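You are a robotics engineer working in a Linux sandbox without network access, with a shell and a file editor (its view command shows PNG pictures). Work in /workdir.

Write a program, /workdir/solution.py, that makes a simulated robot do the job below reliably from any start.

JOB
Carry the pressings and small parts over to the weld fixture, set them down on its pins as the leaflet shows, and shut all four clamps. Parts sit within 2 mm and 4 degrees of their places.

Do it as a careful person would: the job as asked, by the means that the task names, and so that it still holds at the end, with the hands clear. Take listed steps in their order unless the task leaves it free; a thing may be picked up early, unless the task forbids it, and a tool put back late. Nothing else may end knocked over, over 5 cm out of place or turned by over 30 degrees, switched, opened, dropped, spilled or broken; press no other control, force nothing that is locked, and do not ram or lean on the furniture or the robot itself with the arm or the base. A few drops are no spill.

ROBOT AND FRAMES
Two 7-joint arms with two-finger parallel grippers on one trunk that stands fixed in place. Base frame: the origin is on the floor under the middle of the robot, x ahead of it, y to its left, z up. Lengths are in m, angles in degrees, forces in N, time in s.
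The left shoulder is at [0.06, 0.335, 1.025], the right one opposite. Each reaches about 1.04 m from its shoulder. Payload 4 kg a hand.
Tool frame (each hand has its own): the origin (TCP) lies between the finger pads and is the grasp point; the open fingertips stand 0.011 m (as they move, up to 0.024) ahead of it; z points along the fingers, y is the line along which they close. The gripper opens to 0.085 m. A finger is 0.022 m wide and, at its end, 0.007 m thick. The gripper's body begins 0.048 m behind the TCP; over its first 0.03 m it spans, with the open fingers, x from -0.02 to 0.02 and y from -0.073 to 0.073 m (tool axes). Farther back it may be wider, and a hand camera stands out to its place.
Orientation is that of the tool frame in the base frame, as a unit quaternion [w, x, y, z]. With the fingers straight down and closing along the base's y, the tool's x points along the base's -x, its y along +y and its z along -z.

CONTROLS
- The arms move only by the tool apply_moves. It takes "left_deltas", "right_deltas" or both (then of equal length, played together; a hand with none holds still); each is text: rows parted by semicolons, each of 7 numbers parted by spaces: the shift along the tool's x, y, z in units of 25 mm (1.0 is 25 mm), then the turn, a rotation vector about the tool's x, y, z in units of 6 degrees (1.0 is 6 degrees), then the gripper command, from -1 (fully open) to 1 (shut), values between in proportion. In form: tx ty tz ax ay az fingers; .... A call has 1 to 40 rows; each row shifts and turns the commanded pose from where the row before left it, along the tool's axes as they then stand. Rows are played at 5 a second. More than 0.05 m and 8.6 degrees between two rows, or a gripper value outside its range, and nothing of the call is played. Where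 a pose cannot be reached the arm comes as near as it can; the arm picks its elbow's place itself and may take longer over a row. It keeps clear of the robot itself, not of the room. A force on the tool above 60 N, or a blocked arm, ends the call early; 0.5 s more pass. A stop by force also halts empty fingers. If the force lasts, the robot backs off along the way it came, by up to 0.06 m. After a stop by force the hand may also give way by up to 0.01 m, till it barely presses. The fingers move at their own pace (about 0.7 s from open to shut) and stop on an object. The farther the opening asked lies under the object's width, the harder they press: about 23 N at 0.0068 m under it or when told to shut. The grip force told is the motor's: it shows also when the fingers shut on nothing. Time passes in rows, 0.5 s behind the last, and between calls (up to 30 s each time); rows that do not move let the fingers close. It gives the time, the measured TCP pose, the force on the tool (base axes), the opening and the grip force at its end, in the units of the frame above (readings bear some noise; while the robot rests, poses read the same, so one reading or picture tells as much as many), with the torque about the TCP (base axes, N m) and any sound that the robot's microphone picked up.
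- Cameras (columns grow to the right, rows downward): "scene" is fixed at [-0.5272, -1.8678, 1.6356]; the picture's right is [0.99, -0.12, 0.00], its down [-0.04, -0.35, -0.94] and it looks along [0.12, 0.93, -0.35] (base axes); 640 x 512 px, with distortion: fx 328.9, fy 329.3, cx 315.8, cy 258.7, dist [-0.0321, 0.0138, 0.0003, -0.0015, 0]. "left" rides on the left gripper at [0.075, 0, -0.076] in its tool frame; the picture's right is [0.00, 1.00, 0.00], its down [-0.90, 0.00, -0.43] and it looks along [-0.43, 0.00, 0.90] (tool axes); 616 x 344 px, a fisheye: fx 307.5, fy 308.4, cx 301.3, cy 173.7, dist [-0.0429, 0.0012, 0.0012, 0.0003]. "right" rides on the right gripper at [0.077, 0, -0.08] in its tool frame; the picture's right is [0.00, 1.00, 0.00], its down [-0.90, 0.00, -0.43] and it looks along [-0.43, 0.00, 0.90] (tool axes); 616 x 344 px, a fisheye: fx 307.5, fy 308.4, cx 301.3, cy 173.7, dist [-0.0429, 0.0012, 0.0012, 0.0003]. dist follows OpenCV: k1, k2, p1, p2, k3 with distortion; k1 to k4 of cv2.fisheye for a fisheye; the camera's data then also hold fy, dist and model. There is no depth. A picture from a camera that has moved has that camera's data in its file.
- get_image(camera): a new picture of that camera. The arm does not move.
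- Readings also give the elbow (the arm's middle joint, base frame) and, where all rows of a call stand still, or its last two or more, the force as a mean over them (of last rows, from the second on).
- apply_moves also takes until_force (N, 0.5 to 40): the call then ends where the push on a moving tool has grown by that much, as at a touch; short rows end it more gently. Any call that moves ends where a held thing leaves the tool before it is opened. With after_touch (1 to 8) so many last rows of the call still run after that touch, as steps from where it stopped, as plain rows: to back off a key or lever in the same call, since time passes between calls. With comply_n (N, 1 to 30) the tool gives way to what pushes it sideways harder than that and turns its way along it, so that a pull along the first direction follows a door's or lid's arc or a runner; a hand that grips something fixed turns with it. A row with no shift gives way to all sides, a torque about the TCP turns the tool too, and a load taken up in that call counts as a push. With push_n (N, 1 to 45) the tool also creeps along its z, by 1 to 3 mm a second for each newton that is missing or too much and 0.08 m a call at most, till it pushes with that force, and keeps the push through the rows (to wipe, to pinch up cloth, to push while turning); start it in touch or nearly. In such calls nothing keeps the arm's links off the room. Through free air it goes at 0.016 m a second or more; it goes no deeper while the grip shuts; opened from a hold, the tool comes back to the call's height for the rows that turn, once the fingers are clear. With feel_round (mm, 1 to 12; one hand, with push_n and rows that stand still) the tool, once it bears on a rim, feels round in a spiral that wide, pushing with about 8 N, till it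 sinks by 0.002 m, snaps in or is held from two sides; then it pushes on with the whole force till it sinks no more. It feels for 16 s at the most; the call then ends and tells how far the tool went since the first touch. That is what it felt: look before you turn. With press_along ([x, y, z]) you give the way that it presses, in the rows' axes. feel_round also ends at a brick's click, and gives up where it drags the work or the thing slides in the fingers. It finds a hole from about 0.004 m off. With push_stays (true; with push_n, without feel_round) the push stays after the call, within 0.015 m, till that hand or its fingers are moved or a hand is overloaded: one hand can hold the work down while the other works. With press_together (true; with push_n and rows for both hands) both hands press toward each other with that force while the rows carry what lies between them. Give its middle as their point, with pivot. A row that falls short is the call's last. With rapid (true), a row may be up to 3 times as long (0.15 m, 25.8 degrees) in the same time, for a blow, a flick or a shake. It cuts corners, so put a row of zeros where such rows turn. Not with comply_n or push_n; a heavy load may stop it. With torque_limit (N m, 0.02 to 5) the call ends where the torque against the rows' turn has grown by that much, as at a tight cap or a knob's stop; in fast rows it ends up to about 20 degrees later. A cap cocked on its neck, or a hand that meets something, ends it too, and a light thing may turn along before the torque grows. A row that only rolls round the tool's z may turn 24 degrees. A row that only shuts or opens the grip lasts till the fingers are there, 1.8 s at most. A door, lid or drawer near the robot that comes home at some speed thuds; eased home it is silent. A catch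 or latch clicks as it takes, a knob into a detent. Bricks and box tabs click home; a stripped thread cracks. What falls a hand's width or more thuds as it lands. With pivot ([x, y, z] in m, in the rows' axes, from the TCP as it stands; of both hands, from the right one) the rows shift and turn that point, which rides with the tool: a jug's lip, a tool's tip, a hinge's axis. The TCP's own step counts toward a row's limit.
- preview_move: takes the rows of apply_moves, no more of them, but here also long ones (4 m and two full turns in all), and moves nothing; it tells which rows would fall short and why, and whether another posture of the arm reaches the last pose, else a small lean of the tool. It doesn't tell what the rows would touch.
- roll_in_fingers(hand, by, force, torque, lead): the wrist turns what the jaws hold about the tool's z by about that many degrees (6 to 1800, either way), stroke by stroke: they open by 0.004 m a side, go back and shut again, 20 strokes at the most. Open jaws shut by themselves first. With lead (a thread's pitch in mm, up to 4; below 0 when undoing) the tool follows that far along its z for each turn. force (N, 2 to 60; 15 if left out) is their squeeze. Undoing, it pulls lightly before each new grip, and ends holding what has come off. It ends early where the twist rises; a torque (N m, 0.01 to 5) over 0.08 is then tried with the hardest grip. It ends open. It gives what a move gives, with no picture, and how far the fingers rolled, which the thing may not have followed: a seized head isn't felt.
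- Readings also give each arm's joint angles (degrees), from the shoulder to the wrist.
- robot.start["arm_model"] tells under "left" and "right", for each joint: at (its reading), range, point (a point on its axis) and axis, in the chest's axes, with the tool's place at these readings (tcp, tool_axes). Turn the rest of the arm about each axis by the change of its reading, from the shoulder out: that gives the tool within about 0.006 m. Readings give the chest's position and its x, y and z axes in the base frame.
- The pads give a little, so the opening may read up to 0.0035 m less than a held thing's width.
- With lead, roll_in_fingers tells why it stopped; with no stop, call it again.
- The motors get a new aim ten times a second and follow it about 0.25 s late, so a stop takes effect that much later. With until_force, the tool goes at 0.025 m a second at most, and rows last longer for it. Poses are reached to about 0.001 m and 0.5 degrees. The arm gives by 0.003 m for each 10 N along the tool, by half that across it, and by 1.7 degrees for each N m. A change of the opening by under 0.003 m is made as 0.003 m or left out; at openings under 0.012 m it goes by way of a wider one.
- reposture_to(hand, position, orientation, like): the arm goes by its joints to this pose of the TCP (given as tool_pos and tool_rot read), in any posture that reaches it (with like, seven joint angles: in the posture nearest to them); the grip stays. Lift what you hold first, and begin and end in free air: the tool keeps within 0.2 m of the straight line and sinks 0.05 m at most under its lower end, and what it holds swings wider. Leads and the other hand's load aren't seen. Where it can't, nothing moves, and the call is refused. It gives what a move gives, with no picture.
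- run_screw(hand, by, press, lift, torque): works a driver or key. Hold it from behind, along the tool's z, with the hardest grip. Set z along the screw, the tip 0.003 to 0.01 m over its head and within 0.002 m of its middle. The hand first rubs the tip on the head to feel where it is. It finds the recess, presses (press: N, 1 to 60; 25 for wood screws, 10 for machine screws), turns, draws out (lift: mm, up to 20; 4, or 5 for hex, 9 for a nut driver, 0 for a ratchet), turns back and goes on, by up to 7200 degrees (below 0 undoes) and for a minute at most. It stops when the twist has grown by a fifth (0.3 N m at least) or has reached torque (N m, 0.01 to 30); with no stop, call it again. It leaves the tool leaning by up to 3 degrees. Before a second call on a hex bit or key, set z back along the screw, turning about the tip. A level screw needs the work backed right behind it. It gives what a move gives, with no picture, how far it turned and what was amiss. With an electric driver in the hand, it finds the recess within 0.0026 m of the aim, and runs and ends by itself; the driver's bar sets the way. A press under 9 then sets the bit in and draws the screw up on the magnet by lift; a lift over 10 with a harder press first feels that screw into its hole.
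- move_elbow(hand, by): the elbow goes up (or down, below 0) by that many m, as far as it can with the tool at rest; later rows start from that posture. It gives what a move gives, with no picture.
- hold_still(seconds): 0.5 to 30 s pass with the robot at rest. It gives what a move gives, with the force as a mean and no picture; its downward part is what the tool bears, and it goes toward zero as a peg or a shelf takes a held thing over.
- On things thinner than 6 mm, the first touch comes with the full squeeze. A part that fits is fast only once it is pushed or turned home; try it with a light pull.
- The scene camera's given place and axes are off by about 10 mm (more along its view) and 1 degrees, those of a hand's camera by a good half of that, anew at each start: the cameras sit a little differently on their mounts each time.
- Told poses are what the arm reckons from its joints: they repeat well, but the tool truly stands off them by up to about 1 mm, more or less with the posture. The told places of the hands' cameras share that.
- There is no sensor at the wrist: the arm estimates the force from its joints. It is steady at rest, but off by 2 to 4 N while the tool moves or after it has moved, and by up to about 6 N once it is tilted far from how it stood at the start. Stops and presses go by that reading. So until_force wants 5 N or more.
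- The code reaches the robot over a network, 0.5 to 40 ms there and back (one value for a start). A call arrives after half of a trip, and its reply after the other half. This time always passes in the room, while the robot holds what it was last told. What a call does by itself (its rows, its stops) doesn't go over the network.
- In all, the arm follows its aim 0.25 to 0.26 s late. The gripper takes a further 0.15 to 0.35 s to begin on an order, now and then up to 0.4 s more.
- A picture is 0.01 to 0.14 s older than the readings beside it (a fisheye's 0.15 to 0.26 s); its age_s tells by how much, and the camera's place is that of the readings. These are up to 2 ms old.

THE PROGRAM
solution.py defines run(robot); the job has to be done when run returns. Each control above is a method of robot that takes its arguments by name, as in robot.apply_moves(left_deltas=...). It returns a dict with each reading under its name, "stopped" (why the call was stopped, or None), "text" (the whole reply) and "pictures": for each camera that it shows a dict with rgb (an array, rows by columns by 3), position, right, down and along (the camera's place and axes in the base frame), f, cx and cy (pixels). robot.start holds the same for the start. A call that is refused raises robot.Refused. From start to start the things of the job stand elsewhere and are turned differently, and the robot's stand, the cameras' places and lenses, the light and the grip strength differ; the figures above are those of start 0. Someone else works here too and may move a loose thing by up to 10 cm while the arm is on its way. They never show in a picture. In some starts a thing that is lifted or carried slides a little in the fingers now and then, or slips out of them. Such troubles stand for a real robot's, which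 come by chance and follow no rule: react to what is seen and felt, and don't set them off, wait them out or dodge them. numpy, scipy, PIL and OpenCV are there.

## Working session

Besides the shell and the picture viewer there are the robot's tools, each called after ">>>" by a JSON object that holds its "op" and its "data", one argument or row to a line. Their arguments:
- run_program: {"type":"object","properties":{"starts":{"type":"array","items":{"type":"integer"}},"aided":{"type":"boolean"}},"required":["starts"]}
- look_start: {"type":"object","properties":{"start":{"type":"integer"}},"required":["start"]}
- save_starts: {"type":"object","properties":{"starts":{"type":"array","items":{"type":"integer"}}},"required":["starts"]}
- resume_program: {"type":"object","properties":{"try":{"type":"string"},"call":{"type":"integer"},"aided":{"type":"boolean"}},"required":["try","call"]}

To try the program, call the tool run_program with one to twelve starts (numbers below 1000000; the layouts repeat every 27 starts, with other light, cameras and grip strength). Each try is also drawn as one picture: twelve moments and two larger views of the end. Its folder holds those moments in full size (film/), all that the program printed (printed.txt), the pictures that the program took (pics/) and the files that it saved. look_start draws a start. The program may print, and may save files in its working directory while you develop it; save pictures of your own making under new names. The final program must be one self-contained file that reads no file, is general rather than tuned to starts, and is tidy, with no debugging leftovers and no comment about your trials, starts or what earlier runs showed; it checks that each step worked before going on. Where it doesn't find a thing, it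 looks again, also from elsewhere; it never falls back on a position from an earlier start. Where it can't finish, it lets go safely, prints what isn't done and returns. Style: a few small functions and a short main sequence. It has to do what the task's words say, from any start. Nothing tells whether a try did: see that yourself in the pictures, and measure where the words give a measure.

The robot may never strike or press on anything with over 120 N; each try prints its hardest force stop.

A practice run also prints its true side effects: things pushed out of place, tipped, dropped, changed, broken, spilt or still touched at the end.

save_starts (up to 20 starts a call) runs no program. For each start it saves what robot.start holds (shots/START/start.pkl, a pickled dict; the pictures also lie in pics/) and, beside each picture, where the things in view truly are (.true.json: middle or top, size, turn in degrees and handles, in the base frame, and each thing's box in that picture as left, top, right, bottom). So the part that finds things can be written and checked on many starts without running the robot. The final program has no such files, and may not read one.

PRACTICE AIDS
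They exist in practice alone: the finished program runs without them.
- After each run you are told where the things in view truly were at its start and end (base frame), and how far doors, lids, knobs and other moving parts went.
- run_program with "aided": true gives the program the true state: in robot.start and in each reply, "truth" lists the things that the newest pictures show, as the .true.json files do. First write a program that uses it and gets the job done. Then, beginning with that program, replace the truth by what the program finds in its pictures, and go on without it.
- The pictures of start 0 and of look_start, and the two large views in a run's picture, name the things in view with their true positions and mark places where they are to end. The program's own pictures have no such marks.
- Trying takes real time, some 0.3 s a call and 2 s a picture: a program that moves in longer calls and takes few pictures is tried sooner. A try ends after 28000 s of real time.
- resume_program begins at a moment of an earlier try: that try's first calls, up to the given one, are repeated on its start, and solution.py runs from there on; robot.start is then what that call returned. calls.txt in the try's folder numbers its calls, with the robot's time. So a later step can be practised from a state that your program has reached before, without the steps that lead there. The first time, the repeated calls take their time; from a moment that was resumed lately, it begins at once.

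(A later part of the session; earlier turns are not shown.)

```bash
cd /workdir; cat src/10_geometry.py src/20_models.py
```

```text
from collections import namedtuple
from copy import copy
from functools import cached_property, lru_cache
from itertools import chain

import cv2
import numpy as np
from scipy.ndimage import minimum_filter1d
from scipy.spatial import ConvexHull, cKDTree
from scipy.spatial.transform import Rotation


# ---------------------------------------------------------------- poses (4 x 4, mm and degrees)

def shift(x=0., y=0., z=0.):
    pose = np.eye(4)
    pose[:3, 3] = x, y, z
    return pose


def turn(x=0., y=0., z=0.):
    pose = np.eye(4)
    pose[:3, :3] = Rotation.from_rotvec([x, y, z], degrees=True).as_matrix()
    return pose


def lean(bearing, tilt):
    """A tool's turn: the fingers tilt out from the vertical toward a bearing, the camera on their outer side."""
    return turn(z=bearing) @ turn(y=-tilt) @ turn(x=180)


def nudge(v):
    """The pose of a shift v[:3] and a rotation vector v[3:]."""
    return shift(*v[:3]) @ turn(*v[3:])


def between(a, b):
    """The nudge that leads from pose a to pose b, in a's axes."""
    d = inv(a) @ b
    return np.r_[d[:3, 3], Rotation.from_matrix(d[:3, :3]).as_rotvec(degrees=True)]


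def inv(pose):
    out = np.eye(4)
    out[:3, :3] = pose[:3, :3].T
    out[:3, 3] = -pose[:3, :3].T @ pose[:3, 3]
    return out


def put(pose, points):
    return np.asarray(points, float) @ pose[:3, :3].T + pose[:3, 3]


def heading(v):
    return np.degrees(np.arctan2(v[1], v[0]))


def wrap(angle, period=360.):
    return (angle + period / 2) % period - period / 2


def tilt_of(pose):
    return np.degrees(np.arccos(np.clip(pose[2, 2], -1, 1)))


# ---------------------------------------------------------------- shapes

class Solid:
    """A convex body, with its faces as half spaces and its edges with their two normals."""

    def __init__(self, points, matched=True):
        self.points, self.matched = np.array(points, float), matched
        hull = ConvexHull(self.points)
        self.triangles, self.planes = hull.simplices, np.unique(hull.equations.round(6), axis=0)
        self.edges = np.array([
            [*self.points[np.delete(hull.simplices[i], k)], hull.equations[i, :3], hull.equations[j, :3]]
            for i in range(len(hull.simplices)) for k, j in enumerate(hull.neighbors[i])
            if i < j and hull.equations[i, :3] @ hull.equations[j, :3] < 0.9999])

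    def skin(self):
        """Points all over the surface, about 2 mm apart."""
        for corners in self.points[self.triangles]:
            a, b, c = corners[np.argsort(-np.linalg.norm(np.roll(corners, 1, 0) - np.roll(corners, 2, 0), axis=1))]
            u, v = np.meshgrid(*(np.linspace(0, 1, int(np.linalg.norm(d - a) / 2) + 2) for d in (b, c)))
            yield (a + u[..., None] * (b - a) + v[..., None] * (c - a))[u + v < 1.001]

    def hides(self, points, eye):
        depth = points @ self.planes[:, :3].T + self.planes[:, 3] + 0.3
        rate = (eye - points) @ self.planes[:, :3].T
        cross = -depth / np.where(np.abs(rate) < 1e-9, 1e-9, rate)
        enter = np.where(rate <= -1e-9, cross, 0).max(1)
        leave = np.where(rate > -1e-9, cross, 1).min(1)
        return np.maximum(enter, 0) < np.minimum(leave, 1)


def box(x, y, z, matched=True):
    """Each side is a range, or a half width about zero."""
    x, y, z = ((-s, s) if np.isscalar(s) else s for s in (x, y, z))
    return Solid([(a, b, c) for a in x for b in y for c in z], matched)


def circle(x, y, z, radius, sides=20):
    a = np.arange(sides) * 2 * np.pi / sides
    return np.c_[x + radius * np.cos(a), y + radius * np.sin(a), np.full(sides, z)]


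def post(x, y, levels, sides=20, matched=True):
    """An upright round body through (height, radius) levels."""
    return Solid(np.vstack([circle(x, y, z, r, sides) for z, r in levels]), matched)


def rim(points, up=1.):
    """The edges of a hole or a mark in a level face."""
    return np.array([[a, b, (0, 0, up), (0, 0, up / 2)] for a, b in zip(points, np.roll(points, 1, 0))])


class Shape:
    def __init__(self, solids, rims=(), spacing=3.):
        self.solids, self.rims, self.spacing = solids, rims, spacing
        edges = np.vstack([s.edges for s in solids if s.matched] + list(rims))
        length = np.linalg.norm(edges[:, 1] - edges[:, 0], axis=1)
        count = np.ceil(length / spacing).astype(int)
        along = np.concatenate([(np.arange(n) + .5) / n for n in count])[:, None]
        edges = np.repeat(edges, count, 0)
        points = edges[:, 0] + along * (edges[:, 1] - edges[:, 0])
        self.points, self.normals = points, edges[:, 2:]
        self.tangents = (edges[:, 1] - edges[:, 0]) / np.repeat(length, count)[:, None]
        self.sharp = (edges[:, 2] * edges[:, 3]).sum(1) < 0.7
        self.corners = np.vstack([s.points for s in solids])
        self.middles = np.array([s.points.mean(0) for s in solids])
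        self.radii = np.array([np.linalg.norm(s.points - s.points.mean(0), axis=1).max() for s in solids])

    def moved(self, pose):
        rims = [rim @ pose[:3, :3].T + np.outer((1, 1, 0, 0), pose[:3, 3]) for rim in self.rims]
        return Shape([Solid(put(pose, solid.points), solid.matched) for solid in self.solids], rims, self.spacing)

    def resting(self, rotation):
        """The pose in which the shape, so turned, stands on the origin."""
        corners = put(rotation, self.corners)
        return shift(*-(corners.min(0) + corners.max(0))[:2] / 2, -corners[:, 2].min()) @ rotation

    def foot(self, pose):
        """The point under the shape's origin, level with its lowest corner."""
        return np.r_[pose[:2, 3], put(pose, self.corners)[:, 2].min()]

    @cached_property
    def skin(self):
        return np.vstack([points for solid in self.solids for points in solid.skin()])

    def hides(self, points, eye):
        covered = np.zeros(len(points), bool)
        if len(points):
            middle = points.mean(0)
            sight, spread = eye - middle, np.linalg.norm(points - middle, axis=1).max()
            along = np.clip((self.middles - middle) @ sight / (sight @ sight), 0, 1)
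            near = np.linalg.norm(self.middles - middle - along[:, None] * sight, axis=1) < self.radii + spread
            for k in np.flatnonzero(near):
                covered |= self.solids[k].hides(points, eye)
        return covered

    def outline(self, eye):
        """Which edge points an eye sees, at a place in the shape's own frame."""
        facing = np.einsum('ijk,ik->ij', self.normals, eye - self.points) > 0
        index = np.flatnonzero(np.where(self.sharp, facing.any(1), facing[:, 0] != facing[:, 1]))
        return index[~self.hides(self.points[index], eye)]


def hidden(points, eye, things):
    """Which points lie in or behind one of the things (shape, pose)."""
    covered = np.zeros(len(points), bool)
    for shape, pose in things:
        covered[~covered] = shape.hides(put(inv(pose), points[~covered]), put(inv(pose), eye))
    return covered


# ---------------------------------------------------------------- the gripper, the fixture and the parts

BENCH, BENCH_EDGE, RACK_TOP = 740., -235., 24.
PIN_Y, PIN_TIP = 70., 100.
SIDES = (1, -1)
LEVER_SHUT, LEVER_OPEN = 0., 95.


def fingertip(opening):
    """How far the fingertips stand ahead of the TCP."""
    return np.sqrt(57 ** 2 - (opening / 2 - 5) ** 2) - 32.3


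@lru_cache(None)
def fingers(opening):
    half, tip = opening / 2, fingertip(opening)
    pads = [box(12.5, (s * (half - 1), s * (half + 10)), (tip - 40, tip + 1.5)) for s in SIDES]
    links = [box(21, (s * (half - 8), s * (half + 34)), (-60, tip - 33)) for s in SIDES]
    return pads + links


OPEN_PADS = Shape([box(11, (s * a, s * b), (fingertip(85) - 37.5, fingertip(85)))
                   for a, b in ((42.5, 43.8), (43.8, 49.5)) for s in SIDES], spacing=1.5)


@lru_cache(None)
def hand_balls(opening):
    """The hand, its camera and the wrist as balls (x, y, z, radius) in the tool frame."""
    half, tip = opening / 2, fingertip(opening)
    finger = [(x, half + 3.5, tip - back, 3.5) for x in (-7.5, 0, 7.5) for back in (3, 9, 15, 22, 29)]
    finger += [(0, half + 8.5, tip - back, 5) for back in (10, 18, 26)]
    link = np.linspace((1.25 * half + 12, tip - 47), (56 + .15 * half, -64 - .52 * half), 4)
    finger += [(x * s, y, z, r) for s in SIDES for x, y, z, r in (
        (5, half + 8, tip - 37, 9), (9, half / 2 + 8, tip - 56, 11), *((5, y, z, 11) for y, z in link))]
    finger += [(0, 20, -68, 21), (0, 34, -88, 21), (-44, 5, -96, 15), (-44, 5, -112, 15), (55, 28, -162, 22)]
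    body = [(x, y, z, 14) for x, y, z in circle(0, 0, -113, 25, 10)] + [(80, 0, -100, 24), (52, 0, -114, 14), (55, 0, -162, 22)]
    body += [(0, 0, z, r) for z, r in ((-88, 23), (-138, 40), (-180, 46), (-220, 48), (-260, 50), (-305, 55))]
    return np.array(body + [(x, s * y, z, r) for x, y, z, r in finger for s in SIDES])


def hinge(x, y, z, facing):
    """A clamp's frame: its lever turns about y, and x points in over the work."""
    return shift(x, y, z) @ turn(z=facing)


CLAMPS = {'left front': hinge(-79, 108, 60, 0), 'right front': hinge(-79, -108, 60, 0),
          'left end': hinge(0, 168, 88, -90), 'right end': hinge(0, -168, 88, 90)}
LEVER = Shape([post(0, 0, [(32.3, 6.5), (37, 8.4), (80, 8.4), (85.3, 5.5)]), box(6, 4, (0, 36), False),
               box((-6, 60), 5, 7, False), box((46, 62), 8, (-19, 16), False)], spacing=2)


def lever_pose(clamp, angle):
    return CLAMPS[clamp] @ turn(y=-angle)


def fixture_solids():
    solids = [box((-101, 91), 189, (0, 16))]
    for s in SIDES:
        solids += [box(45.7, (s * 100, s * 124), (16, 32.5)), box(14.7, (s * 154, s * 182.5), (16, 66)),
                   box((-93, -65.5), (s * 93.3, s * 122.8), (16, 38)),
                   post(0, s * PIN_Y, [(16, 15.9), (22, 15.9)]), post(0, s * PIN_Y, [(22, 10.9), (40.5, 10.9)]),
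                   post(0, s * PIN_Y, [(40.5, 4.5), (84, 4.5), (PIN_TIP, 1.3)])]
        solids += [box((t * 21, t * 45), (s * 101.2, s * 122.9), (32.5, 40.5)) for t in SIDES]
        solids += [post(x, s * 172, [(16, 5.3), (20, 5.3)], 12) for x in (-85, 75)]
        for x, y in ((-61.6, s * 35), (69.4, s * 122)):
            solids += [post(x, y, [(16, 10.8), (19, 10.8)]), post(x, y, [(19, 8.9), (74, 8.9), (88, 4.6)])]
    return solids + [Solid(put(pose, box(13, 12, (-22, 9)).points), False) for pose in CLAMPS.values()]


def walls(foot, head, thickness, length):
    """A pair of sloping walls along y, each from an outer (x, z) at its foot to one at its head."""
    return [Solid([(s * (x - d), y, z) for x, z in (foot, head) for d in (0, thickness) for y in (length, -length)])
            for s in SIDES]


def pin_holes(z, radius, up=1.):
    return [rim(circle(0, s * PIN_Y, z, radius), up) for s in SIDES]


FIXTURE = Shape(fixture_solids(), spacing=4)
FLOOR = Shape(
    [Solid([(5 + s * x, t * y, z) for x, y in ((55, 132), (52.7, 137.7), (47, 140))
            for s in SIDES for t in SIDES for z in (0, 2)]), box((60.3, 62.3), 106, (2, 26))],
    pin_holes(2, 4.7) + [rim(circle(0, 0, 2, 8.7)), rim(np.array([(43, 18, 2), (43, -18, 2), (54.6, -18, 2), (54.6, 18, 2)]))])
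CHANNEL = Shape([box(12.8, 95, (0, 1.5))] + walls((14.3, 0), (15.6, 16), 1.5, 95), pin_holes(1.5, 4.9) + pin_holes(0, 4.9, -1), 2.5)
TUBE = Shape([post(0, 0, [(0, 8.65), (26, 8.65)])], [rim(circle(0, 0, 26, 5.5)), rim(circle(0, 0, 0, 5.5), -1)], 1.5)
CROSS = Shape(
    [Solid([(s * x, t * 130, z) for x, z in ((23.8, 2), (18.6, 30)) for s in SIDES for t in SIDES]), box(40, 130, (0, 2))],
    pin_holes(30, 4.8) + [rim(circle(0, s * 25, 30, 7.8)) for s in SIDES])
BRACKET = Shape([box(21.5, 20, (20, 22))] + walls((25.3, 0), (21.5, 20), 2, 20),
                [rim(circle(0, 0, 22, 5)), rim(circle(0, 0, 20, 5), -1)], 1.5)
NUT = Shape([post(0, 0, [(0, 12.6), (3, 12.6)]), post(0, 0, [(3, 10.7), (13, 10.7)], 6)],
            [rim(circle(0, 0, 13, 5.4, 6)), rim(circle(0, 0, 0, 5.4), -1)], 1.5)
ROLLED_NUT = Shape([NUT.solids[0], post(0, 0, [(3, 10.2), (13, 10.2)])], [rim(circle(0, 0, 13, 4.8)), rim(circle(0, 0, 0, 4.8), -1)], 1.5)
RACKS = Shape([part for y, half in ((390, 54), (-385, 45)) for part in (
    box(110, (y - 15, y + 15), (0, 7)), *(box((s * 85, s * 105), (y - half, y + half), (0, RACK_TOP)) for s in SIDES))])


# ---------------------------------------------------------------- how the parts lie and how they are held

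# pose: the tool's in the part's frame. width, wide: the opening on the part, and to get round it.
Hold = namedtuple('Hold', 'cost pose width wide')
# period: the turn after which a part looks the same. A part that has tumbled is taken with one of the holds
# in turns and set down as righted shows, which is a step nearer to upright.
Lie = namedtuple('Lie', 'shape period holds turns righted', defaults=((), None))
# roll: how far a part may lean as it goes down the pins. rests: the levels and slopes on which it may lie.
# The first lie is the upright one.
Kind = namedtuple('Kind', 'name seats roll warm rests lies')


def on_tips(tilt, opening):
    """The pose of a tool that tilts toward x and stands on the origin with the lowest edge of its fingertips."""
    return lean(0, tilt) @ shift(11, 0, -fingertip(opening))


def pinches(width, wide, low, top, bearings, at=(0, 0), cost=0., best=20, steepest=64):
    """Holds from the height low up to top, the fingers tilted toward a bearing, their patch of contact centred.

    Each comes also in a dearer form for tight places: higher up, and with the fingers less far open.
    """
    holds = []
    for more, wide, low in ((0, wide, low), (6, max(width + 7, 13), min((low + top) / 2, low + 6))):
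        for tilt in (tilt for tilt in (0, 10, 20, 28, 36, 44, 50, 57, 64) if tilt <= steepest):
            t, depth = np.radians(max(tilt, 1)), (top - low) / 2
            middle = (min(depth / np.tan(t), 22 / np.cos(t) - depth * np.tan(t)) - depth * np.tan(t)) / 2
            holds += [Hold(cost + more + abs(tilt - best) / (4 + .3 * best),
                           shift(*at, low) @ turn(z=bearing) @ shift(x=-middle) @ on_tips(tilt, width), width, wide)
                      for bearing in bearings]
    return holds


def turning_pinches(righted, width, wide, lows, tilts):
    """Holds that close along x, with the fingertips' lowest corner at the heights lows before and after a turn."""
    holds = []
    for tilt in tilts:
        corners = put(lean(90, tilt), [(s * 11, 0, fingertip(width)) for s in SIDES])
        z = lows[0] - corners[:, 2].min()
        y = (lows[1] - put(righted, corners + (0, 0, z))[:, 2].min()) / righted[2, 1]
        holds += [Hold(abs(tilt - np.median(tilts)) / 10, shift(0, y, z) @ lean(90, tilt) @ turn(z=flip), width, wide)
                  for flip in (0, 180)]
    return holds


def tumbled(shape, rotation, period, holds, back, turning=None, above=0.):
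    """The lie of a part after a rotation. back is the rotation that rights it, with these holds or with turning ones."""
    shape = shape.moved(shape.resting(rotation))
    righted = shift(z=above) @ shape.resting(back)
    return Lie(shape, period, holds, turning_pinches(righted, *turning) if turning else holds, righted)


def on_pins(z):
    return [shift(0, s * PIN_Y, z) for s in SIDES]


ALONG_Y, QUARTER = (90, -90), (30, 38, 45, 52, 60)
ON_BENCH = [shift(z=z) for z in (0, 16, 45, 75, 54, RACK_TOP)]
ON_RACK = [shift(z=RACK_TOP), shift(z=14) @ turn(x=10), shift(z=14) @ turn(x=-10), shift(),
           shift(z=13) @ turn(y=14), shift(z=13) @ turn(y=-14), shift(z=43)]
KINDS = [
    Kind('floor pressing', [shift(z=42)], 10, False, ON_RACK, [
        Lie(FLOOR, 360, pinches(2, 24, 4.5, 26, ALONG_Y, (61.3, 0), steepest=50))]),
    Kind('channel', [shift(z=44)], 10, False, ON_BENCH, [
        Lie(CHANNEL, 180, pinches(31, 46, 4, 16, [90], steepest=50)),
        tumbled(CHANNEL, turn(y=85.4), 360, pinches(16, 30, 17, 31, ALONG_Y, steepest=36), turn(y=-38)),
        tumbled(CHANNEL, turn(y=180), 180, pinches(30, 42, 7, 16, [90], steepest=28), turn(y=-62), above=12)]),
    Kind('crush tube', on_pins(45.5), 0, True, ON_BENCH, [
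        Lie(TUBE, 15, pinches(17.3, 31, 14, 26, [0])),
        tumbled(TUBE, turn(x=90), 180, pinches(17.3, 29, 3, 14, [90]) + pinches(26, 38, 3, 17, [0]),
                turn(x=-90), (17.3, 29, (2.5, 4), QUARTER))]),
    Kind('cross member', [shift(z=44)], 7, False, ON_RACK, [
        Lie(CROSS, 180, pinches(44, 60, 12, 17, [90], best=0, steepest=50))]),
    Kind('seat bracket', on_pins(54), 0, False, ON_BENCH, [
        Lie(BRACKET, 180, pinches(48, 64, 7, 16, [90]) + pinches(40, 55, 14, 22, [0], cost=2)),
        tumbled(BRACKET, turn(x=180), 180, pinches(50, 64, 12, 32, [90]) + pinches(2, 20, 11, 22, ALONG_Y, (23.4, 0), 2)
                + pinches(40, 55, 5, 22, (0, 180), (23.4, 0), 2),
                turn(x=-90), (50, 64, (6, 9), QUARTER)),
        tumbled(BRACKET, turn(x=90), 360, pinches(49, 64, 24, 40, ALONG_Y) + pinches(2, 18, 28, 40, (0, 180), (0, -10), 2),
                turn(x=-90), (48, 64, (9, 5), QUARTER)),
        tumbled(BRACKET, turn(x=100.7) @ turn(z=90), 360, pinches(40, 55, 28, 44, ALONG_Y, (0, -10)),
                turn(x=-90), (40, 55, (10, 12), QUARTER))]),
    Kind('weld nut', on_pins(76), 0, True, ON_BENCH, [
        Lie(NUT, 60, pinches(19, 34, 4.5, 13, [30]) + pinches(19, 34, 4.5, 13, [0], cost=4)),
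        tumbled(ROLLED_NUT, turn(x=180), 15, pinches(25.5, 37, 5, 18, [0]), turn(x=-73), (25.5, 37, (2.5, 2.5), (22, 30, 37, 44, 51))),
        tumbled(ROLLED_NUT, turn(x=108), 360, pinches(25, 37, 5, 20, ALONG_Y, (0, 5)) + pinches(14, 28, 7, 22, (0, 180), cost=2),
                turn(x=-72), (25, 37, (2.5, 2.5), (12, 20, 28, 36)), above=3)])]
```

```bash
cd /workdir; cat src/70_job.py
```

```text
# ---------------------------------------------------------------- the job

ATTEMPTS = 12
LAY_BYS = [(x, s * y) for x, y in ((-165, 0), (-165, 30), (-160, 230), (-160, 290), (-90, 260), (-160, 370), (-160, 450),
                                   (-110, 510), (0, 520), (0, 300)) for s in SIDES]


def lay_bys(bench, room, part, landing):
    """The free places on the bench for a part that is set down in the pose landing, turned any way."""
    shape, period = part.lie.shape, part.lie.period if part.is_upright() else 360
    places = [bench.fixture @ shift(x, y) @ turn(z=yaw) @ landing for x, y in LAY_BYS for yaw in range(0, period, 45)]
    return [place for place in places if room.is_free(shape, place)
            and put(inv(bench.fixture) @ place, shape.corners)[:, 0].min() > BENCH_EDGE + 20]


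def choose_plan(bench, part, seat):
    """A plan to a seat and that seat, or a plan to a lay-by and None: to right the part, or to take it anew there."""
    room, lie, arms = bench.room(part), part.lie, bench.arms
    if part.is_upright():
        holds, goals = lie.holds, alike(bench.fixture @ part.kind.seats[seat], lie.period)
    else:
        holds, goals, seat = lie.turns, lay_bys(bench, room, part, lie.righted), None
    goals = [(0 if seat is not None else np.linalg.norm((goal - part.pose)[:2, 3]) / 100, goal) for goal in goals]
    cost, plan = plan_move(room, arms, part, holds, goals)
    if cost > 18:
        places = [place for place in lay_bys(bench, room, part, shift()) if np.linalg.norm(place - part.pose) > 60]
        detour, other = plan_move(room, arms, part, lie.holds, list(zip(prospects(arms, part, holds, goals, places), places)))
        if detour + 10 < cost:
            return other, None
    return plan, seat


def measure(bench, part, view):
    """The pose in which a loose part best fits a view, near to where it was, and its agreement."""
    slack = np.r_[4, 4, [.2 * (tilt_of(part.pose) > 1)] * 3, 5 * (part.lie.period > 15)]
    best = bench.refit(part, part.pose, [view], slack)
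    for offset in ((4, 0), (-4, 0), (0, 4), (0, -4)) if best[1] < .6 else ():
        other = bench.refit(part, shift(*offset) @ part.pose, [view], slack)
        best = other if other[1] > best[1] + .08 else best
    return best


def close_in(bench, part, plan):
    """Comes down over a part and measures it. Gives the plan set to it, or None if the part isn't where it was."""
    arm, part.pose = plan.arm, plan.start
    bench.use(arm)
    arm.asked = 85.
    for k, move in ((3, arm.sweep), (2, arm.go)):
        pose, agreed = measure(bench, part, arm.look()) if move(plan.approach[k]) else (None, 0)
        if agreed < .22:
            arm.climb(plan.approach)
            part.miss()
            return None
        fix, part.pose, arm.asked = pose @ inv(part.pose), pose, plan.hold.wide
        plan = plan._replace(start=pose, approach=[fix @ p for p in plan.approach], lift=[fix @ p for p in plan.lift])
    return plan


def pick_up(part, plan):
    """Closes the hand on a part and lifts it clear. True if the fingers stop at its width and keep it."""
    arm = plan.arm
    if arm.feel(*plan.approach[2::-1]):
        arm.grip(0)
    if not arm.holds(plan.hold.width):
        part.miss()
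        return False
    return arm.feel(*plan.lift[1:3], force=20) and arm.is_loaded()


def set_down(plan, down, up):
    """Lowers what the hand may hold along one way, till it touches, lets go and leaves along another."""
    arm = plan.arm
    arm.grip(arm.asked)
    if arm.is_loaded():
        arm.feel(*(pose for pose in down[::-1] if pose[2, 3] < arm.tool[2, 3] - 1))
    arm.grip(plan.hold.wide)
    arm.climb(up)


def see_in_hand(part, plan, view):
    """A carried part's pose in the tool frame. It can have slid and tipped only between the pads."""
    hold = inv(plan.start) @ plan.lift[0]
    grasp = view.tool @ inv(hold) @ shift(*put(hold, (0, 0, 15))) @ turn(z=heading(hold[:3, 1]) - 90)
    best, enough = view.tool @ inv(hold), .3
    slack = .5, .4, .7, .5 * (plan.hold.width < 3), .5, 0
    for sag, pitch, droop in ((0, 0, 0), (5, 0, 0), (0, 8, 0), (0, -8, 0), (0, 16, 0), (0, -16, 0), (10, 0, 0), (0, 0, 6), (0, 0, -6)):
        guess = grasp @ shift(z=-sag) @ turn(droop, pitch) @ inv(grasp) @ view.tool @ inv(hold)
        pose, agreed = fit(part.lie.shape, guess, [view], slack, reaches=(9, 6, 4, 3, 2), about=grasp)
        if agreed > enough:
            best, enough = pose, agreed + .12
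        enough = max(enough, .4)
        if enough > .62:
            break
    return inv(view.tool) @ best


def lower(bench, part, plan):
    """Lines a held part up over its pins and lowers it. Gives its seat as that hand's camera has it, or None."""
    arm, fix, held = plan.arm, shift(), inv(plan.lift[0]) @ plan.start

    def tool_at(k, aside=0.):
        pose = shift(*aside * np.cross(arm.tool[:3, 1], (0, 0, 1))) @ fix @ plan.lower[k] @ inv(plan.hold.pose)
        tool = rolled(arm, pose @ inv(held), pose[:3, 3], part.kind.roll + 3, 0)
        return pose @ inv(held) if tool is None else tool

    for aside in (0, 0, 2.5, -2.5):
        for _ in range(3):
            view = arm.look()
            held, fix = see_in_hand(part, plan, view), bench.fixture_in(view) @ inv(bench.fixture)
            lined_up = np.linalg.norm(between(arm.tool, tool_at(2)) / (1, 1, 1, .7, .7, .7)) < 2
            if not (arm.is_loaded() and (lined_up or arm.go(tool_at(2)))):
                return None
            if lined_up:
                break
        arm.feel(tool_at(2, aside), tool_at(0, aside))
        if arm.tool[2, 3] < tool_at(0)[2, 3] + 15 or not arm.feel(tool_at(2, aside), force=25) and not arm.is_loaded():
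            return fix @ plan.goal
    return None


def let_go(bench, part, plan, goal):
    """Opens the hand, draws it up and tells whether the part is seen to sit at its goal."""
    arm = plan.arm
    arm.grip(plan.hold.wide)
    arm.go(*(shift(*(arm.tool - plan.retreat[0])[:3, 3]) @ pose for pose in plan.retreat[1:3]))
    views = [arm.look()]
    arm.climb(plan.retreat)
    for clamp in CLAMPS:
        bench.see_lever(clamp, views[0])
    for swing in (35, -35, None):
        pose, agreed = bench.refit(part, goal, views, (.3, .3, .6, .3, .3, .5))
        miss = between(goal, pose)
        if agreed > .25 and np.hypot(*miss[:2]) < 2.5 and abs(miss[2]) < 4 and np.hypot(*miss[3:5]) < 5:
            return True
        views = bench.look_at(goal[:3, 3], 220, arm, swing=swing, best_tilt=50) if swing else []
    return False


def put_back(part, plan):
    """Draws the hand up, and takes what it still holds back to where it lay."""
    arm = plan.arm
    arm.climb([shift(z=plan.lower[3][2, 3] - arm.tool[2, 3]) @ arm.tool])
    if arm.is_loaded():
        arm.sweep(plan.lift[3])
    part.pose = arm.tool
    if arm.is_loaded():
        set_down(plan, plan.lift, plan.approach)
        part.pose = plan.start


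def install(bench, part, plan):
    """Sets a held part down on its pins. True if it is seen there, or was felt to go there and is seen nowhere else."""
    goal = lower(bench, part, plan)
    if goal is None:
        put_back(part, plan)
        return False
    felt, part.pose = plan.arm.is_loaded(), plan.goal
    if let_go(bench, part, plan, goal):
        return True
    part.lose()
    return felt and not bench.seek(part, SURE)


def carry(bench, part, plan, seated):
    """One try at a plan, which ends with the hand empty and clear. True if the part sits on its pins then."""
    part.tried.append(plan)
    plan = close_in(bench, part, plan)
    if plan is None:
        return False
    way = skim(bench.room(part), part, plan)
    if not pick_up(part, plan):
        set_down(plan, plan.lift, plan.approach)
    elif not (plan.arm.sweep(plan.lower[3], way) and plan.arm.is_loaded()):
        put_back(part, plan)
    elif seated:
        return install(bench, part, plan)
    else:
        set_down(plan, plan.lower, plan.retreat)
        part.pose, part.tried = plan.goal, []
    return False


def drag(bench, part):
    """Draws a part that can't be taken where it lies a little way toward the open, under the shut fingertips."""
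    plan = plan_drag(bench.room(part), bench.arms, part)
    part.miss()
    if plan is not None:
        arm, approach, step = plan
        bench.use(arm)
        arm.asked = 0.
        if arm.sweep(approach[3]) and arm.go(approach[2]):
            if not arm.feel(approach[1], approach[0], shift(z=-10) @ approach[0], force=6):
                arm.feel(shift(z=-1.5) @ arm.tool, shift(*step - (0, 0, 1.5)) @ arm.tool, force=25)
            arm.go(shift(z=6) @ arm.tool, shift(z=6) @ approach[0], *approach[1:], step=10, until_force=20)


def advance(bench, part, seat):
    """One step with a loose part: to a seat if it can go there, else to where or how it will be easier to take."""
    plan, seat = choose_plan(bench, part, seat)
    if plan is None or len(part.misses_near(part.pose)) % 3 == 2:
        drag(bench, part)
    elif carry(bench, part, plan, seat is not None):
        part.pose, part.lie, part.seat = plan.goal, part.kind.lies[0], seat
        return
    part.lose()


def loose_parts(bench, kind):
    """The parts of a kind that are not on a seat, from left to right. Those that are lost are looked for first."""
    parts = [part for part in bench.parts if part.kind is kind and part.seat is None]
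    for part in parts:
        if part.pose is None and not bench.seek(part):
            raise Unfinished(f'a {kind.name} was not found')
        part.seat = bench.seat_under(part)
    return sorted((part for part in parts if part.seat is None), key=lambda part: -(inv(bench.fixture) @ part.pose)[1, 3])


def assemble(bench, kind):
    """Sets the parts of a kind down on their seats, with all clamps open."""
    for _ in range(ATTEMPTS * len(kind.seats)):
        for part in loose_parts(bench, kind)[:1]:
            for clamp in (clamp for clamp, angle in bench.levers.items() if angle < LEVER_OPEN):
                set_clamp(bench, clamp, LEVER_OPEN)
            advance(bench, part, min(set(range(len(kind.seats))) - {other.seat for other in bench.parts if other.kind is kind}))
    if loose_parts(bench, kind):
        raise Unfinished(f'a {kind.name} could not be set down')


def swing_lever(bench, clamp, arm, approach, swing, retreat):
    """Takes a clamp's lever by its handle and swings it, unless it is seen to stand elsewhere than was planned."""
    angle = bench.levers[clamp]
    bench.use(arm)
    arm.asked = 85.
    view = arm.look() if arm.sweep(approach[3]) else None
    if view is None or bench.see_lever(clamp, view) and abs(bench.levers[clamp] - angle) > 10:
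        return
    fix, arm.asked = bench.fixture_in(view) @ inv(bench.fixture), 36.
    if arm.go(fix @ approach[2]) and arm.feel(fix @ approach[1], fix @ approach[0]):
        arm.grip(0)
        arm.feel(*(fix @ pose for pose in swing[1:]), force=35)
    arm.grip(36.)
    at_end = np.linalg.norm(arm.tool - swing[-1]) < 15
    arm.climb([fix @ pose for pose in retreat] if at_end else [shift(z=TRAVEL + 30 - arm.tool[2, 3]) @ arm.tool])
    arm.grip(85.)


def set_clamp(bench, clamp, angle):
    """Swings a clamp's lever until it is seen to stand at an angle."""
    for _ in range(4):
        hinge = bench.fixture @ CLAMPS[clamp]
        plan = plan_clamp(bench.room(clamp), bench.arms, hinge, (bench.levers[clamp], angle - 1))
        if plan is None:
            break
        swing_lever(bench, clamp, *plan)
        from_aside = (view for swing in (40, -40) for view in bench.look_at(put(hinge, (0, 0, 40)), arm=plan[0], swing=swing))
        if any(bench.see_lever(clamp, view) for view in chain([plan[0].look()], from_aside)) and abs(bench.levers[clamp] - angle) < 10:
            return
    raise Unfinished(f'the {clamp} lever could not be moved')


def run(robot):
    bench = Bench(robot)
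    try:
        bench.explore()
        for kind in KINDS:
            assemble(bench, kind)
        for clamp in CLAMPS:
            set_clamp(bench, clamp, LEVER_SHUT)
    except (Unfinished, robot.Refused) as reason:
        left = [part.kind.name for part in bench.parts if part.seat is None]
        left += [f'{clamp} clamp' for clamp, angle in bench.levers.items() if angle >= LEVER_SHUT + 10]
        print(f'Stopped ({reason}). Not done: {", ".join(left)}.')
    bench.use(None)
```

```bash
cd /workdir; cat src/30_views.py src/40_arms.py
```

```text
# ---------------------------------------------------------------- pictures and edge fitting

class View:
    """A hand camera's picture. mount is that camera's own, shared correction."""

    def __init__(self, picture, mount, tool, opening):
        self.rgb = picture['rgb']
        self.smooth = cv2.GaussianBlur(self.rgb.astype(np.float32), (0, 0), 0.6)
        self.focal = np.array([picture['f'], picture['fy']])
        self.centre = np.array([picture['cx'], picture['cy']])
        self.dist = np.array(picture['dist'])
        axes = np.array([picture['right'], picture['down'], picture['along']]).T
        self.told = shift(*np.array(picture['position']) * 1000)
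        self.told[:3, :3] = Rotation.from_matrix(axes).as_matrix()
        self.mount, self.tool, self.opening = mount, tool, opening
        self.clear = self.mask_of_fingers()

    @property
    def pose(self):
        return self.told @ nudge(self.mount)

    def pixels(self, local):
        off = np.hypot(local[..., 0], local[..., 1]) + 1e-9
        angle = np.arctan2(off, local[..., 2])
        bent = angle * np.polyval(np.r_[self.dist[::-1], 1], angle ** 2)
        return self.centre + self.focal * local[..., :2] * (bent / off)[..., None]

    def project(self, points):
        return self.pixels(put(inv(self.pose), points))

    def mask_of_fingers(self):
        mask = np.zeros(self.rgb.shape[:2], np.uint8)
        cv2.circle(mask, tuple(self.centre.astype(int)), 295, 1, -1)
        mask[:3] = mask[-3:] = 0
        for solid in fingers(round(self.opening)):
            mask[self.inside(put(self.tool, solid.points)) > 0] = 0
        return mask

    def inside(self, points):
        """A mask of the points' convex outline."""
        outline = cv2.convexHull(self.project(points).round().astype(np.int32))
        return cv2.fillConvexPoly(np.zeros(self.rgb.shape[:2], np.uint8), outline, 1)

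    def of_hand(self):
        """The same view in the tool's frame, with the fingers in it."""
        view = copy(self)
        view.told, view.clear = inv(self.tool) @ self.told, np.ones_like(self.clear)
        return view

    def without(self, things):
        """The same view, blind along the edges of known things (shape, pose)."""
        view = copy(self)
        view.clear = self.clear.copy()
        for shape, pose in things:
            points = put(pose, shape.points[shape.outline(put(inv(pose), self.pose[:3, 3]))])
            for pixel in self.project(points[self.shows(points, [thing for thing in things if thing[1] is not pose])]):
                cv2.circle(view.clear, tuple(pixel.round().astype(int)), 2, 0, -1)
        return view

    def shows(self, points, covers=()):
        """Which points lie in the picture, behind neither the fingers nor one of the covers (shape, pose)."""
        index = np.flatnonzero(self.sample(self.project(points)[None], self.clear)[0] if len(points) else [])
        return index[~hidden(points[index], self.pose[:3, 3], covers)]

    def sample(self, pixels, image=None):
        pixels = pixels.astype(np.float32)
        return cv2.remap(self.smooth if image is None else image, pixels[..., 0], pixels[..., 1],
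                         cv2.INTER_LINEAR, borderMode=cv2.BORDER_REPLICATE)


def match_edges(view, shape, pose, reach, covers=()):
    """For each edge point in sight, the colour step across it within reach pixels.

    Gives the points' indices, their normals and matches in the picture, and the matches' weights.
    """
    index = shape.outline(put(inv(pose), view.pose[:3, 3]))
    index = index[view.shows(put(pose, shape.points[index]), covers)]
    points = shape.points[index]
    if len(points) == 0:
        return index, np.zeros((0, 2)), np.zeros((0, 2)), np.zeros(0)
    pixels = view.project(put(pose, points))
    along = view.project(put(pose, points + .1 * shape.tangents[index])) - pixels
    along /= np.linalg.norm(along, axis=1, keepdims=True) + 1e-12
    across = along[:, ::-1] * (1, -1)
    steps = np.arange(-reach - 1, reach + 1.1, .5)
    line = pixels[:, None] + steps[:, None] * across[:, None]
    profile = sum(view.sample(line + side * along[:, None]) for side in (-1.5, 0, 1.5)) / 3
    slope = np.linalg.norm(profile[:, 2:] - profile[:, :-2], axis=2)
    slope *= np.sqrt(40 / (profile.mean((1, 2))[:, None] + 10))
    before, here, after = slope[:, :-2], slope[:, 1:-1], slope[:, 2:]
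    merit = np.sqrt(here) * ((here >= before) & (here > after)) * np.exp(-(steps[2:-2] / reach) ** 2)
    best = np.arange(len(points)), merit.argmax(1)
    bend = np.minimum(before[best] - 2 * here[best] + after[best], -1e-6)
    offset = steps[2:-2][best[1]] + np.clip((before[best] - after[best]) / bend / 4, -.25, .25)
    weight = np.clip((here[best] - 3) / 8, 0, 1) * (merit[best] > 0)
    return index, across, pixels + offset[:, None] * across, weight


def agreement(tangents, found):
    """The share of edge points found, for the level direction of edges that fares worst."""
    weighted, total = (tangents.T * found) @ tangents, tangents.T @ tangents
    shares = np.linalg.eigvals(np.linalg.solve(total + 15 * np.eye(2), weighted + 15 * found.mean() * np.eye(2)))
    return float(shares.real.min())


def fit(shape, pose, views, slack, covers=(), reaches=(6, 4, 3, 2, 2), about=None, mount_slack=(0,) * 6):
    """Moves a shape onto its edges in the views. slack is how far it may go, as a nudge of the frame about.

    With mount_slack the camera's mount is solved too. Gives the pose and its agreement, nan if it is out of sight.
    """
    mount, about = views[0].mount, pose if about is None else about
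    slack, rest = np.r_[slack, mount_slack], inv(about) @ pose
    free, state = np.flatnonzero(slack), np.r_[np.zeros(6), mount]

    def misses(s):
        seen = [put(inv(v.told @ nudge(v.mount + s[6:] - mount)) @ about @ nudge(s[:6]) @ rest, shape.points[m[0]])
                for v, m in zip(views, matches)]
        return np.concatenate([((v.pixels(p) - m[2]) * m[1]).sum(1) for v, p, m in zip(views, seen, matches)])

    for reach in reaches:
        matches = [match_edges(v, shape, about @ nudge(state[:6]) @ rest, reach, covers) for v in views]
        index, strength = (np.concatenate([m[k] for m in matches]) for k in (0, 3))
        if len(index) < 20:
            return pose, np.nan
        miss = misses(state)
        slopes = np.array([misses(state + .01 * np.eye(12)[k]) - miss for k in free]).T / .01
        step = np.zeros(len(free))
        for _ in range(6):
            weight = strength / (1 + ((miss + slopes @ step) / (.25 * reach)) ** 2)
            normal = slopes.T @ (slopes * weight[:, None]) + np.diag(slack[free] ** -2.)
            step = -np.linalg.solve(normal, slopes.T @ (weight * miss) + state[free] / slack[free] ** 2)
        state[free] += step
        mount[:] = state[6:]
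    pose = about @ nudge(state[:6]) @ rest
    return pose, agreement(shape.tangents[index] @ pose[:2, :3].T, strength * (np.abs(misses(state)) < 1.))


def warmth(rgb):
    """Near 1 for red, orange, copper and gold, 0 for grey under any tint."""
    return np.clip(((rgb[..., 0] - rgb[..., 2]) / (rgb[..., 0] + 15.) - .25) * 3, 0, 1)


def redness(rgb):
    """Near 1 for red, even under glare, 0 for orange and grey."""
    red, green, blue = np.moveaxis(rgb, -1, 0)
    return np.clip(((red - green - 1.5 * np.maximum(green - blue, 0)) / (red + 10) - .12) * 6, 0, 1)


def warm_patches(flat):
    return cv2.GaussianBlur(warmth(flat), (0, 0), 1.5)


def edge_directions(flat):
    """A complex number for each cell: its size is the edge's clarity, its angle twice the edge's normal."""
    flat = np.log(flat + 20)
    d = cv2.Sobel(flat, -1, 0, 1) + 1j * cv2.Sobel(flat, -1, 1, 0)
    doubled = (d * d).sum(2)
    d = cv2.GaussianBlur(np.dstack([doubled.real, doubled.imag, (np.abs(d) ** 2).sum(2)]), (0, 0), .7)
    return (d[..., 0] + 1j * d[..., 1]) / (d[..., 2] + .25)


class Ground:
    """A feature of the views, mapped onto level planes about a frame, for a search within a rectangle."""

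    def __init__(self, views, feature, frame, half, cell, border):
        self.views, self.feature, self.frame, self.cell, self.fields = views, feature, frame, cell, {}
        self.border = b = int(border / cell)
        self.cells = np.stack(np.meshgrid(*(np.arange(-h - b * cell, h + b * cell + 1, cell) for h in half), indexing='ij'), -1)
        self.grid = self.cells[b:-b, b:-b]

    def field(self, z):
        if z not in self.fields:
            points = put(self.frame, np.dstack([self.cells, np.full(self.cells.shape[:2], z)]))
            total, count = np.zeros(points.shape[:2], np.complex64), np.full(points.shape[:2], .05, np.float32)
            for view in self.views:
                seen = np.nonzero(view.sample(view.project(points[::8, ::8]), view.clear))
                if len(seen[0]):
                    part = tuple(slice(max(0, 8 * k.min() - 8), 8 * k.max() + 8) for k in seen)
                    pixels, sight = view.project(points[part]), view.pose[:3, 3] - points[part]
                    near = (300 * sight[..., 2] / (sight ** 2).sum(2)) ** 2 * view.sample(pixels, view.clear)
                    total[part] += near * self.feature(view.sample(pixels))
                    count[part] += near
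            self.fields[z] = total / count
        return self.fields[z]

    def scores(self, points, marks):
        total, (rows, columns) = np.zeros(self.grid.shape[:2], np.complex64), self.grid.shape[:2]
        for (x, y, z), mark in zip(points, marks):
            i, j = self.border + round(x / self.cell), self.border + round(y / self.cell)
            total += self.field(round(z / 2 / self.cell) * 2 * self.cell)[i:i + rows, j:j + columns] * np.complex64(mark)
        return total.real / len(points)

    def search(self, template, yaws, count, apart):
        """The best (score, level pose) of a template, which gives its points and their marks for a turn."""
        best, best_yaw = np.full(self.grid.shape[:2], -1.), np.zeros(self.grid.shape[:2])
        for yaw in yaws:
            score = self.scores(*template(turn(z=yaw)))
            best_yaw[score > best], best = yaw, np.maximum(score, best)
        found = []
        for _ in range(count):
            at = np.unravel_index(best.argmax(), best.shape)
            found.append((best[at], self.frame @ shift(*self.grid[at]) @ turn(z=best_yaw[at])))
            best[np.linalg.norm(self.grid - self.grid[at], axis=2) < apart] = -1
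        return found


def edge_template(shape, lie):
    index = shape.outline(put(inv(lie), (0, 0, 5000)))
    index = index[np.abs(shape.tangents[index] @ lie[2, :3]) < .5]
    flat = shape.tangents[index] @ lie[:2, :3].T
    rarity = np.cumsum((flat @ np.linalg.inv(flat.T @ flat) * flat).sum(1) ** .7)
    index = index[np.searchsorted(rarity, np.linspace(0, rarity[-1], 90))]

    def template(spin):
        x, y = (spin @ lie)[:2, :3] @ shape.tangents[index].T
        return put(spin @ lie, shape.points[index]), -(x - 1j * y) ** 2
    return template


def paint_template(spin):
    """The fixture's red handles and orange blocks."""
    handles = [put(lever_pose(clamp, LEVER_OPEN), (0, 0, r)) for clamp in CLAMPS for r in (42, 55, 68, 80)]
    blocks = [(x, s * y, z) for s in SIDES for x, y, z in ((-10, 112, 32), (10, 112, 32), (0, 168, 45), (-79, 108, 30))]
    return put(spin, handles + blocks), np.ones(len(handles + blocks))


# ---------------------------------------------------------------- the arms

WRIST, FOLDED, STRETCHED = 309.5, 275., 729.
OVERHEAD = BENCH + 185
CAMERA = shift(76, 0, -78) @ turn(y=-25.5)


def strides(a, b, step):
    """How many rows of a length it takes from one pose to another."""
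    d = between(a, b)
    return max(np.linalg.norm(d[:3]) / step, np.linalg.norm(d[3:]) / 6)


def path_through(poses, step):
    """The poses on straight lines from the first through the others, without the first."""
    legs = [(a, between(a, b), int(np.ceil(strides(a, b, step) - 1e-3))) for a, b in zip(poses, poses[1:])]
    return [a @ nudge(d * (k + 1) / count) for a, d, count in legs for k in range(count)] or poses[-1:]


class Arm:
    def __init__(self, robot, name, readings):
        self.robot, self.name, self.readings = robot, name, readings
        self.side = 1 if name == 'left' else -1
        self.shoulder = np.array([60., 335. * self.side, 1025.])
        self.mount, self.parked = np.zeros(6), False
        self.aim, self.asked = self.tool, 85.

    def read(self, what):
        return np.array(self.readings[f'{self.name}_{what}'])

    @property
    def tool(self):
        pose = shift(*self.read('tool_pos') * 1000)
        pose[:3, :3] = Rotation.from_quat(np.roll(self.read('tool_rot'), -1)).as_matrix()
        return pose

    @property
    def opening(self):
        return float(self.read('width')) * 1000

    def is_loaded(self):
        return self.asked == 0 and self.opening > .8

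    def holds(self, width):
        return self.is_loaded() and -3 < self.opening - width < 4

    def wrist(self, pose):
        """Where the wrist is for a tool pose, from the shoulder."""
        return put(pose, (0, 0, -WRIST)) - self.shoulder

    def stretch(self, pose):
        return np.linalg.norm(self.wrist(pose))

    def reaches(self, pose, margin=0.):
        return FOLDED + margin < self.stretch(pose) < STRETCHED - margin

    def twist(self, pose):
        """How far the hand is turned from pointing straight away from the shoulder."""
        return wrap(heading(pose[:3, 1]) + 90 - heading(self.wrist(pose)))

    def strain(self, pose):
        """A cost that grows toward the limits of the arm's joints."""
        twist = abs(self.twist(pose))
        return (twist / 60) ** 2 + max(0, self.stretch(pose) - 680) / 20 if twist < 125 else np.inf

    def rows(self, poses):
        steps = [between(a, b) / (25, 25, 25, 6, 6, 6) for a, b in zip([self.aim] + poses, poses)]
        text = '; '.join(' '.join(f'{v:.5f}' for v in (*s, 1 - self.asked / 42.5)) for s in steps)
        return {f'{self.name}_deltas': text}

    def play(self, poses, **options):
        """Moves through the poses, a row each. True if the hand came to the last."""
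        for batch in (poses[k:k + 40] for k in range(0, len(poses), 40)):
            reply = self.robot.apply_moves(**self.rows(batch), **options)
            self.readings.update(reply)
            if reply['stopped'] or any('out of reach' in name for name in reply) or strides(batch[-1], self.tool, 15) > 1:
                self.aim = self.tool
                return False
            self.aim = batch[-1]
        return True

    def go(self, *goals, step=30., **options):
        """Moves through the goals on straight lines."""
        return self.play(path_through([self.aim, *goals], step), **options)

    def feel(self, *goals, force=10):
        """Moves slowly, and stops at a touch."""
        return self.go(*goals, step=5., until_force=force)

    def climb(self, way):
        """Follows what is left of a way that leads upward."""
        return self.go(*(pose for pose in way if pose[2, 3] > self.tool[2, 3] + 3))

    def arc(self, start, goal):
        """The poses of a long move: the wrist cuts the corner, but it and the hand turn by way of the front."""
        ends, poses = (start, goal), []
        wrists = [self.wrist(pose) for pose in ends]
        angles = np.array([(heading(wrist), heading(wrist) + self.twist(pose)) for wrist, pose in zip(wrists, ends)])
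        leans = [turn(z=-angle) @ shift(*-pose[:3, 3]) @ pose for angle, pose in zip(angles[:, 1], ends)]
        for s in np.linspace(0, 1, 200):
            (bearing, angle), margin = angles[0] + s * (angles[1] - angles[0]), np.sin(np.pi * s)
            hand = turn(z=angle) @ leans[0] @ nudge(s * between(*leans)) @ shift(z=WRIST)
            height = start[2, 3] + s * (goal - start)[2, 3] - hand[2, 3] - self.shoulder[2]
            far = np.hypot(np.hypot(*(wrists[0] + s * (wrists[1] - wrists[0]))[:2]), height)
            far = np.clip(far, FOLDED + 60 * margin, STRETCHED - 15 * margin)
            poses.append(shift(*self.shoulder + put(turn(z=bearing), (np.sqrt(max(0, far ** 2 - height ** 2)), 0, height))) @ hand)
        count = 1 + np.floor(199 * max(strides(a, b, 30) for a, b in zip(poses, poses[1:])))
        return [poses[round(k)] for k in np.linspace(0, 199, min(int(count), 199) + 1)[1:-1]] + [goal]

    def sweep(self, goal, way=None):
        """Moves to a goal in free air, in an arc or by a given way."""
        return self.go(*way or self.arc(self.aim, goal), step=35) or not self.readings['stopped'] and self.detour(goal)

    def detour(self, goal):
        """Comes to a pose by the joints, high enough for the dip that this takes."""
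        self.go(shift(z=60 + max(0, (goal - self.aim)[2, 3])) @ self.aim)
        return any(self.reposture(shift(z=z) @ goal) for z in (60, 30, 0)) and self.go(goal)

    def reposture(self, pose):
        """Goes to a pose by the joints, into the arm's plain posture or else into any."""
        plain = [-heading(pose[:3, 3] - self.shoulder), 20, 0, 90, 0, 50, 0]
        for like in ({'like': plain}, {}):
            try:
                self.readings.update(self.robot.reposture_to(
                    hand=self.name, position=list(pose[:3, 3] / 1000),
                    orientation=list(np.roll(Rotation.from_matrix(pose[:3, :3]).as_quat(), 1)), **like))
            except self.robot.Refused:
                continue
            self.aim = self.tool
            return not self.readings['stopped']
        return False

    def is_wound_up(self):
        angles = self.read('joint angles')
        return angles[1] < -30 or (np.abs(angles[[0, 2, 4]]) > (110, 140, 140)).any()

    def grip(self, opening):
        self.asked = opening
        self.go(self.aim)

    def park(self):
        """Draws the hand back beside the robot."""
        home = shift(280, 540 * self.side, 1060) @ lean(42 * self.side, 20)
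        if self.tool[2, 3] < 1000:
            self.sweep(home)
        self.parked = self.reposture(home)

    def unpark(self):
        """Brings the hand out in front of its shoulder, by the joints, so that the arm keeps its plain posture."""
        self.parked = False
        self.reposture(shift(540, 335 * self.side, 1040) @ lean(0, 10))

    def facing(self, target, distance, tilt, swing, roll=0.):
        """A tool pose in which the camera faces a target."""
        pose = lean(heading(target - self.shoulder) + swing, tilt) @ turn(z=roll)
        return shift(*target - put(pose @ CAMERA, (0, 0, distance))) @ pose

    def viewpoint(self, target, distance, swing=0., roll=0., best_tilt=25):
        """The nearest tool pose overhead and in reach from which the camera faces a target, or None."""
        for far in (distance, distance + 60, distance + 150):
            for tilt in chain(range(best_tilt, 71, 5), range(best_tilt - 5, 10, -5)):
                pose = self.facing(target, far, tilt, swing, roll)
                if self.reaches(pose, 20) and abs(self.twist(pose)) < 100 and pose[2, 3] > OVERHEAD:
                    return pose
        return None

    def look(self):
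        self.readings.update(self.robot.hold_still(seconds=.5))
        self.aim = self.tool
        picture = self.robot.get_image(camera=self.name)['pictures'][self.name]
        return View(picture, self.mount, self.tool, self.opening)
```

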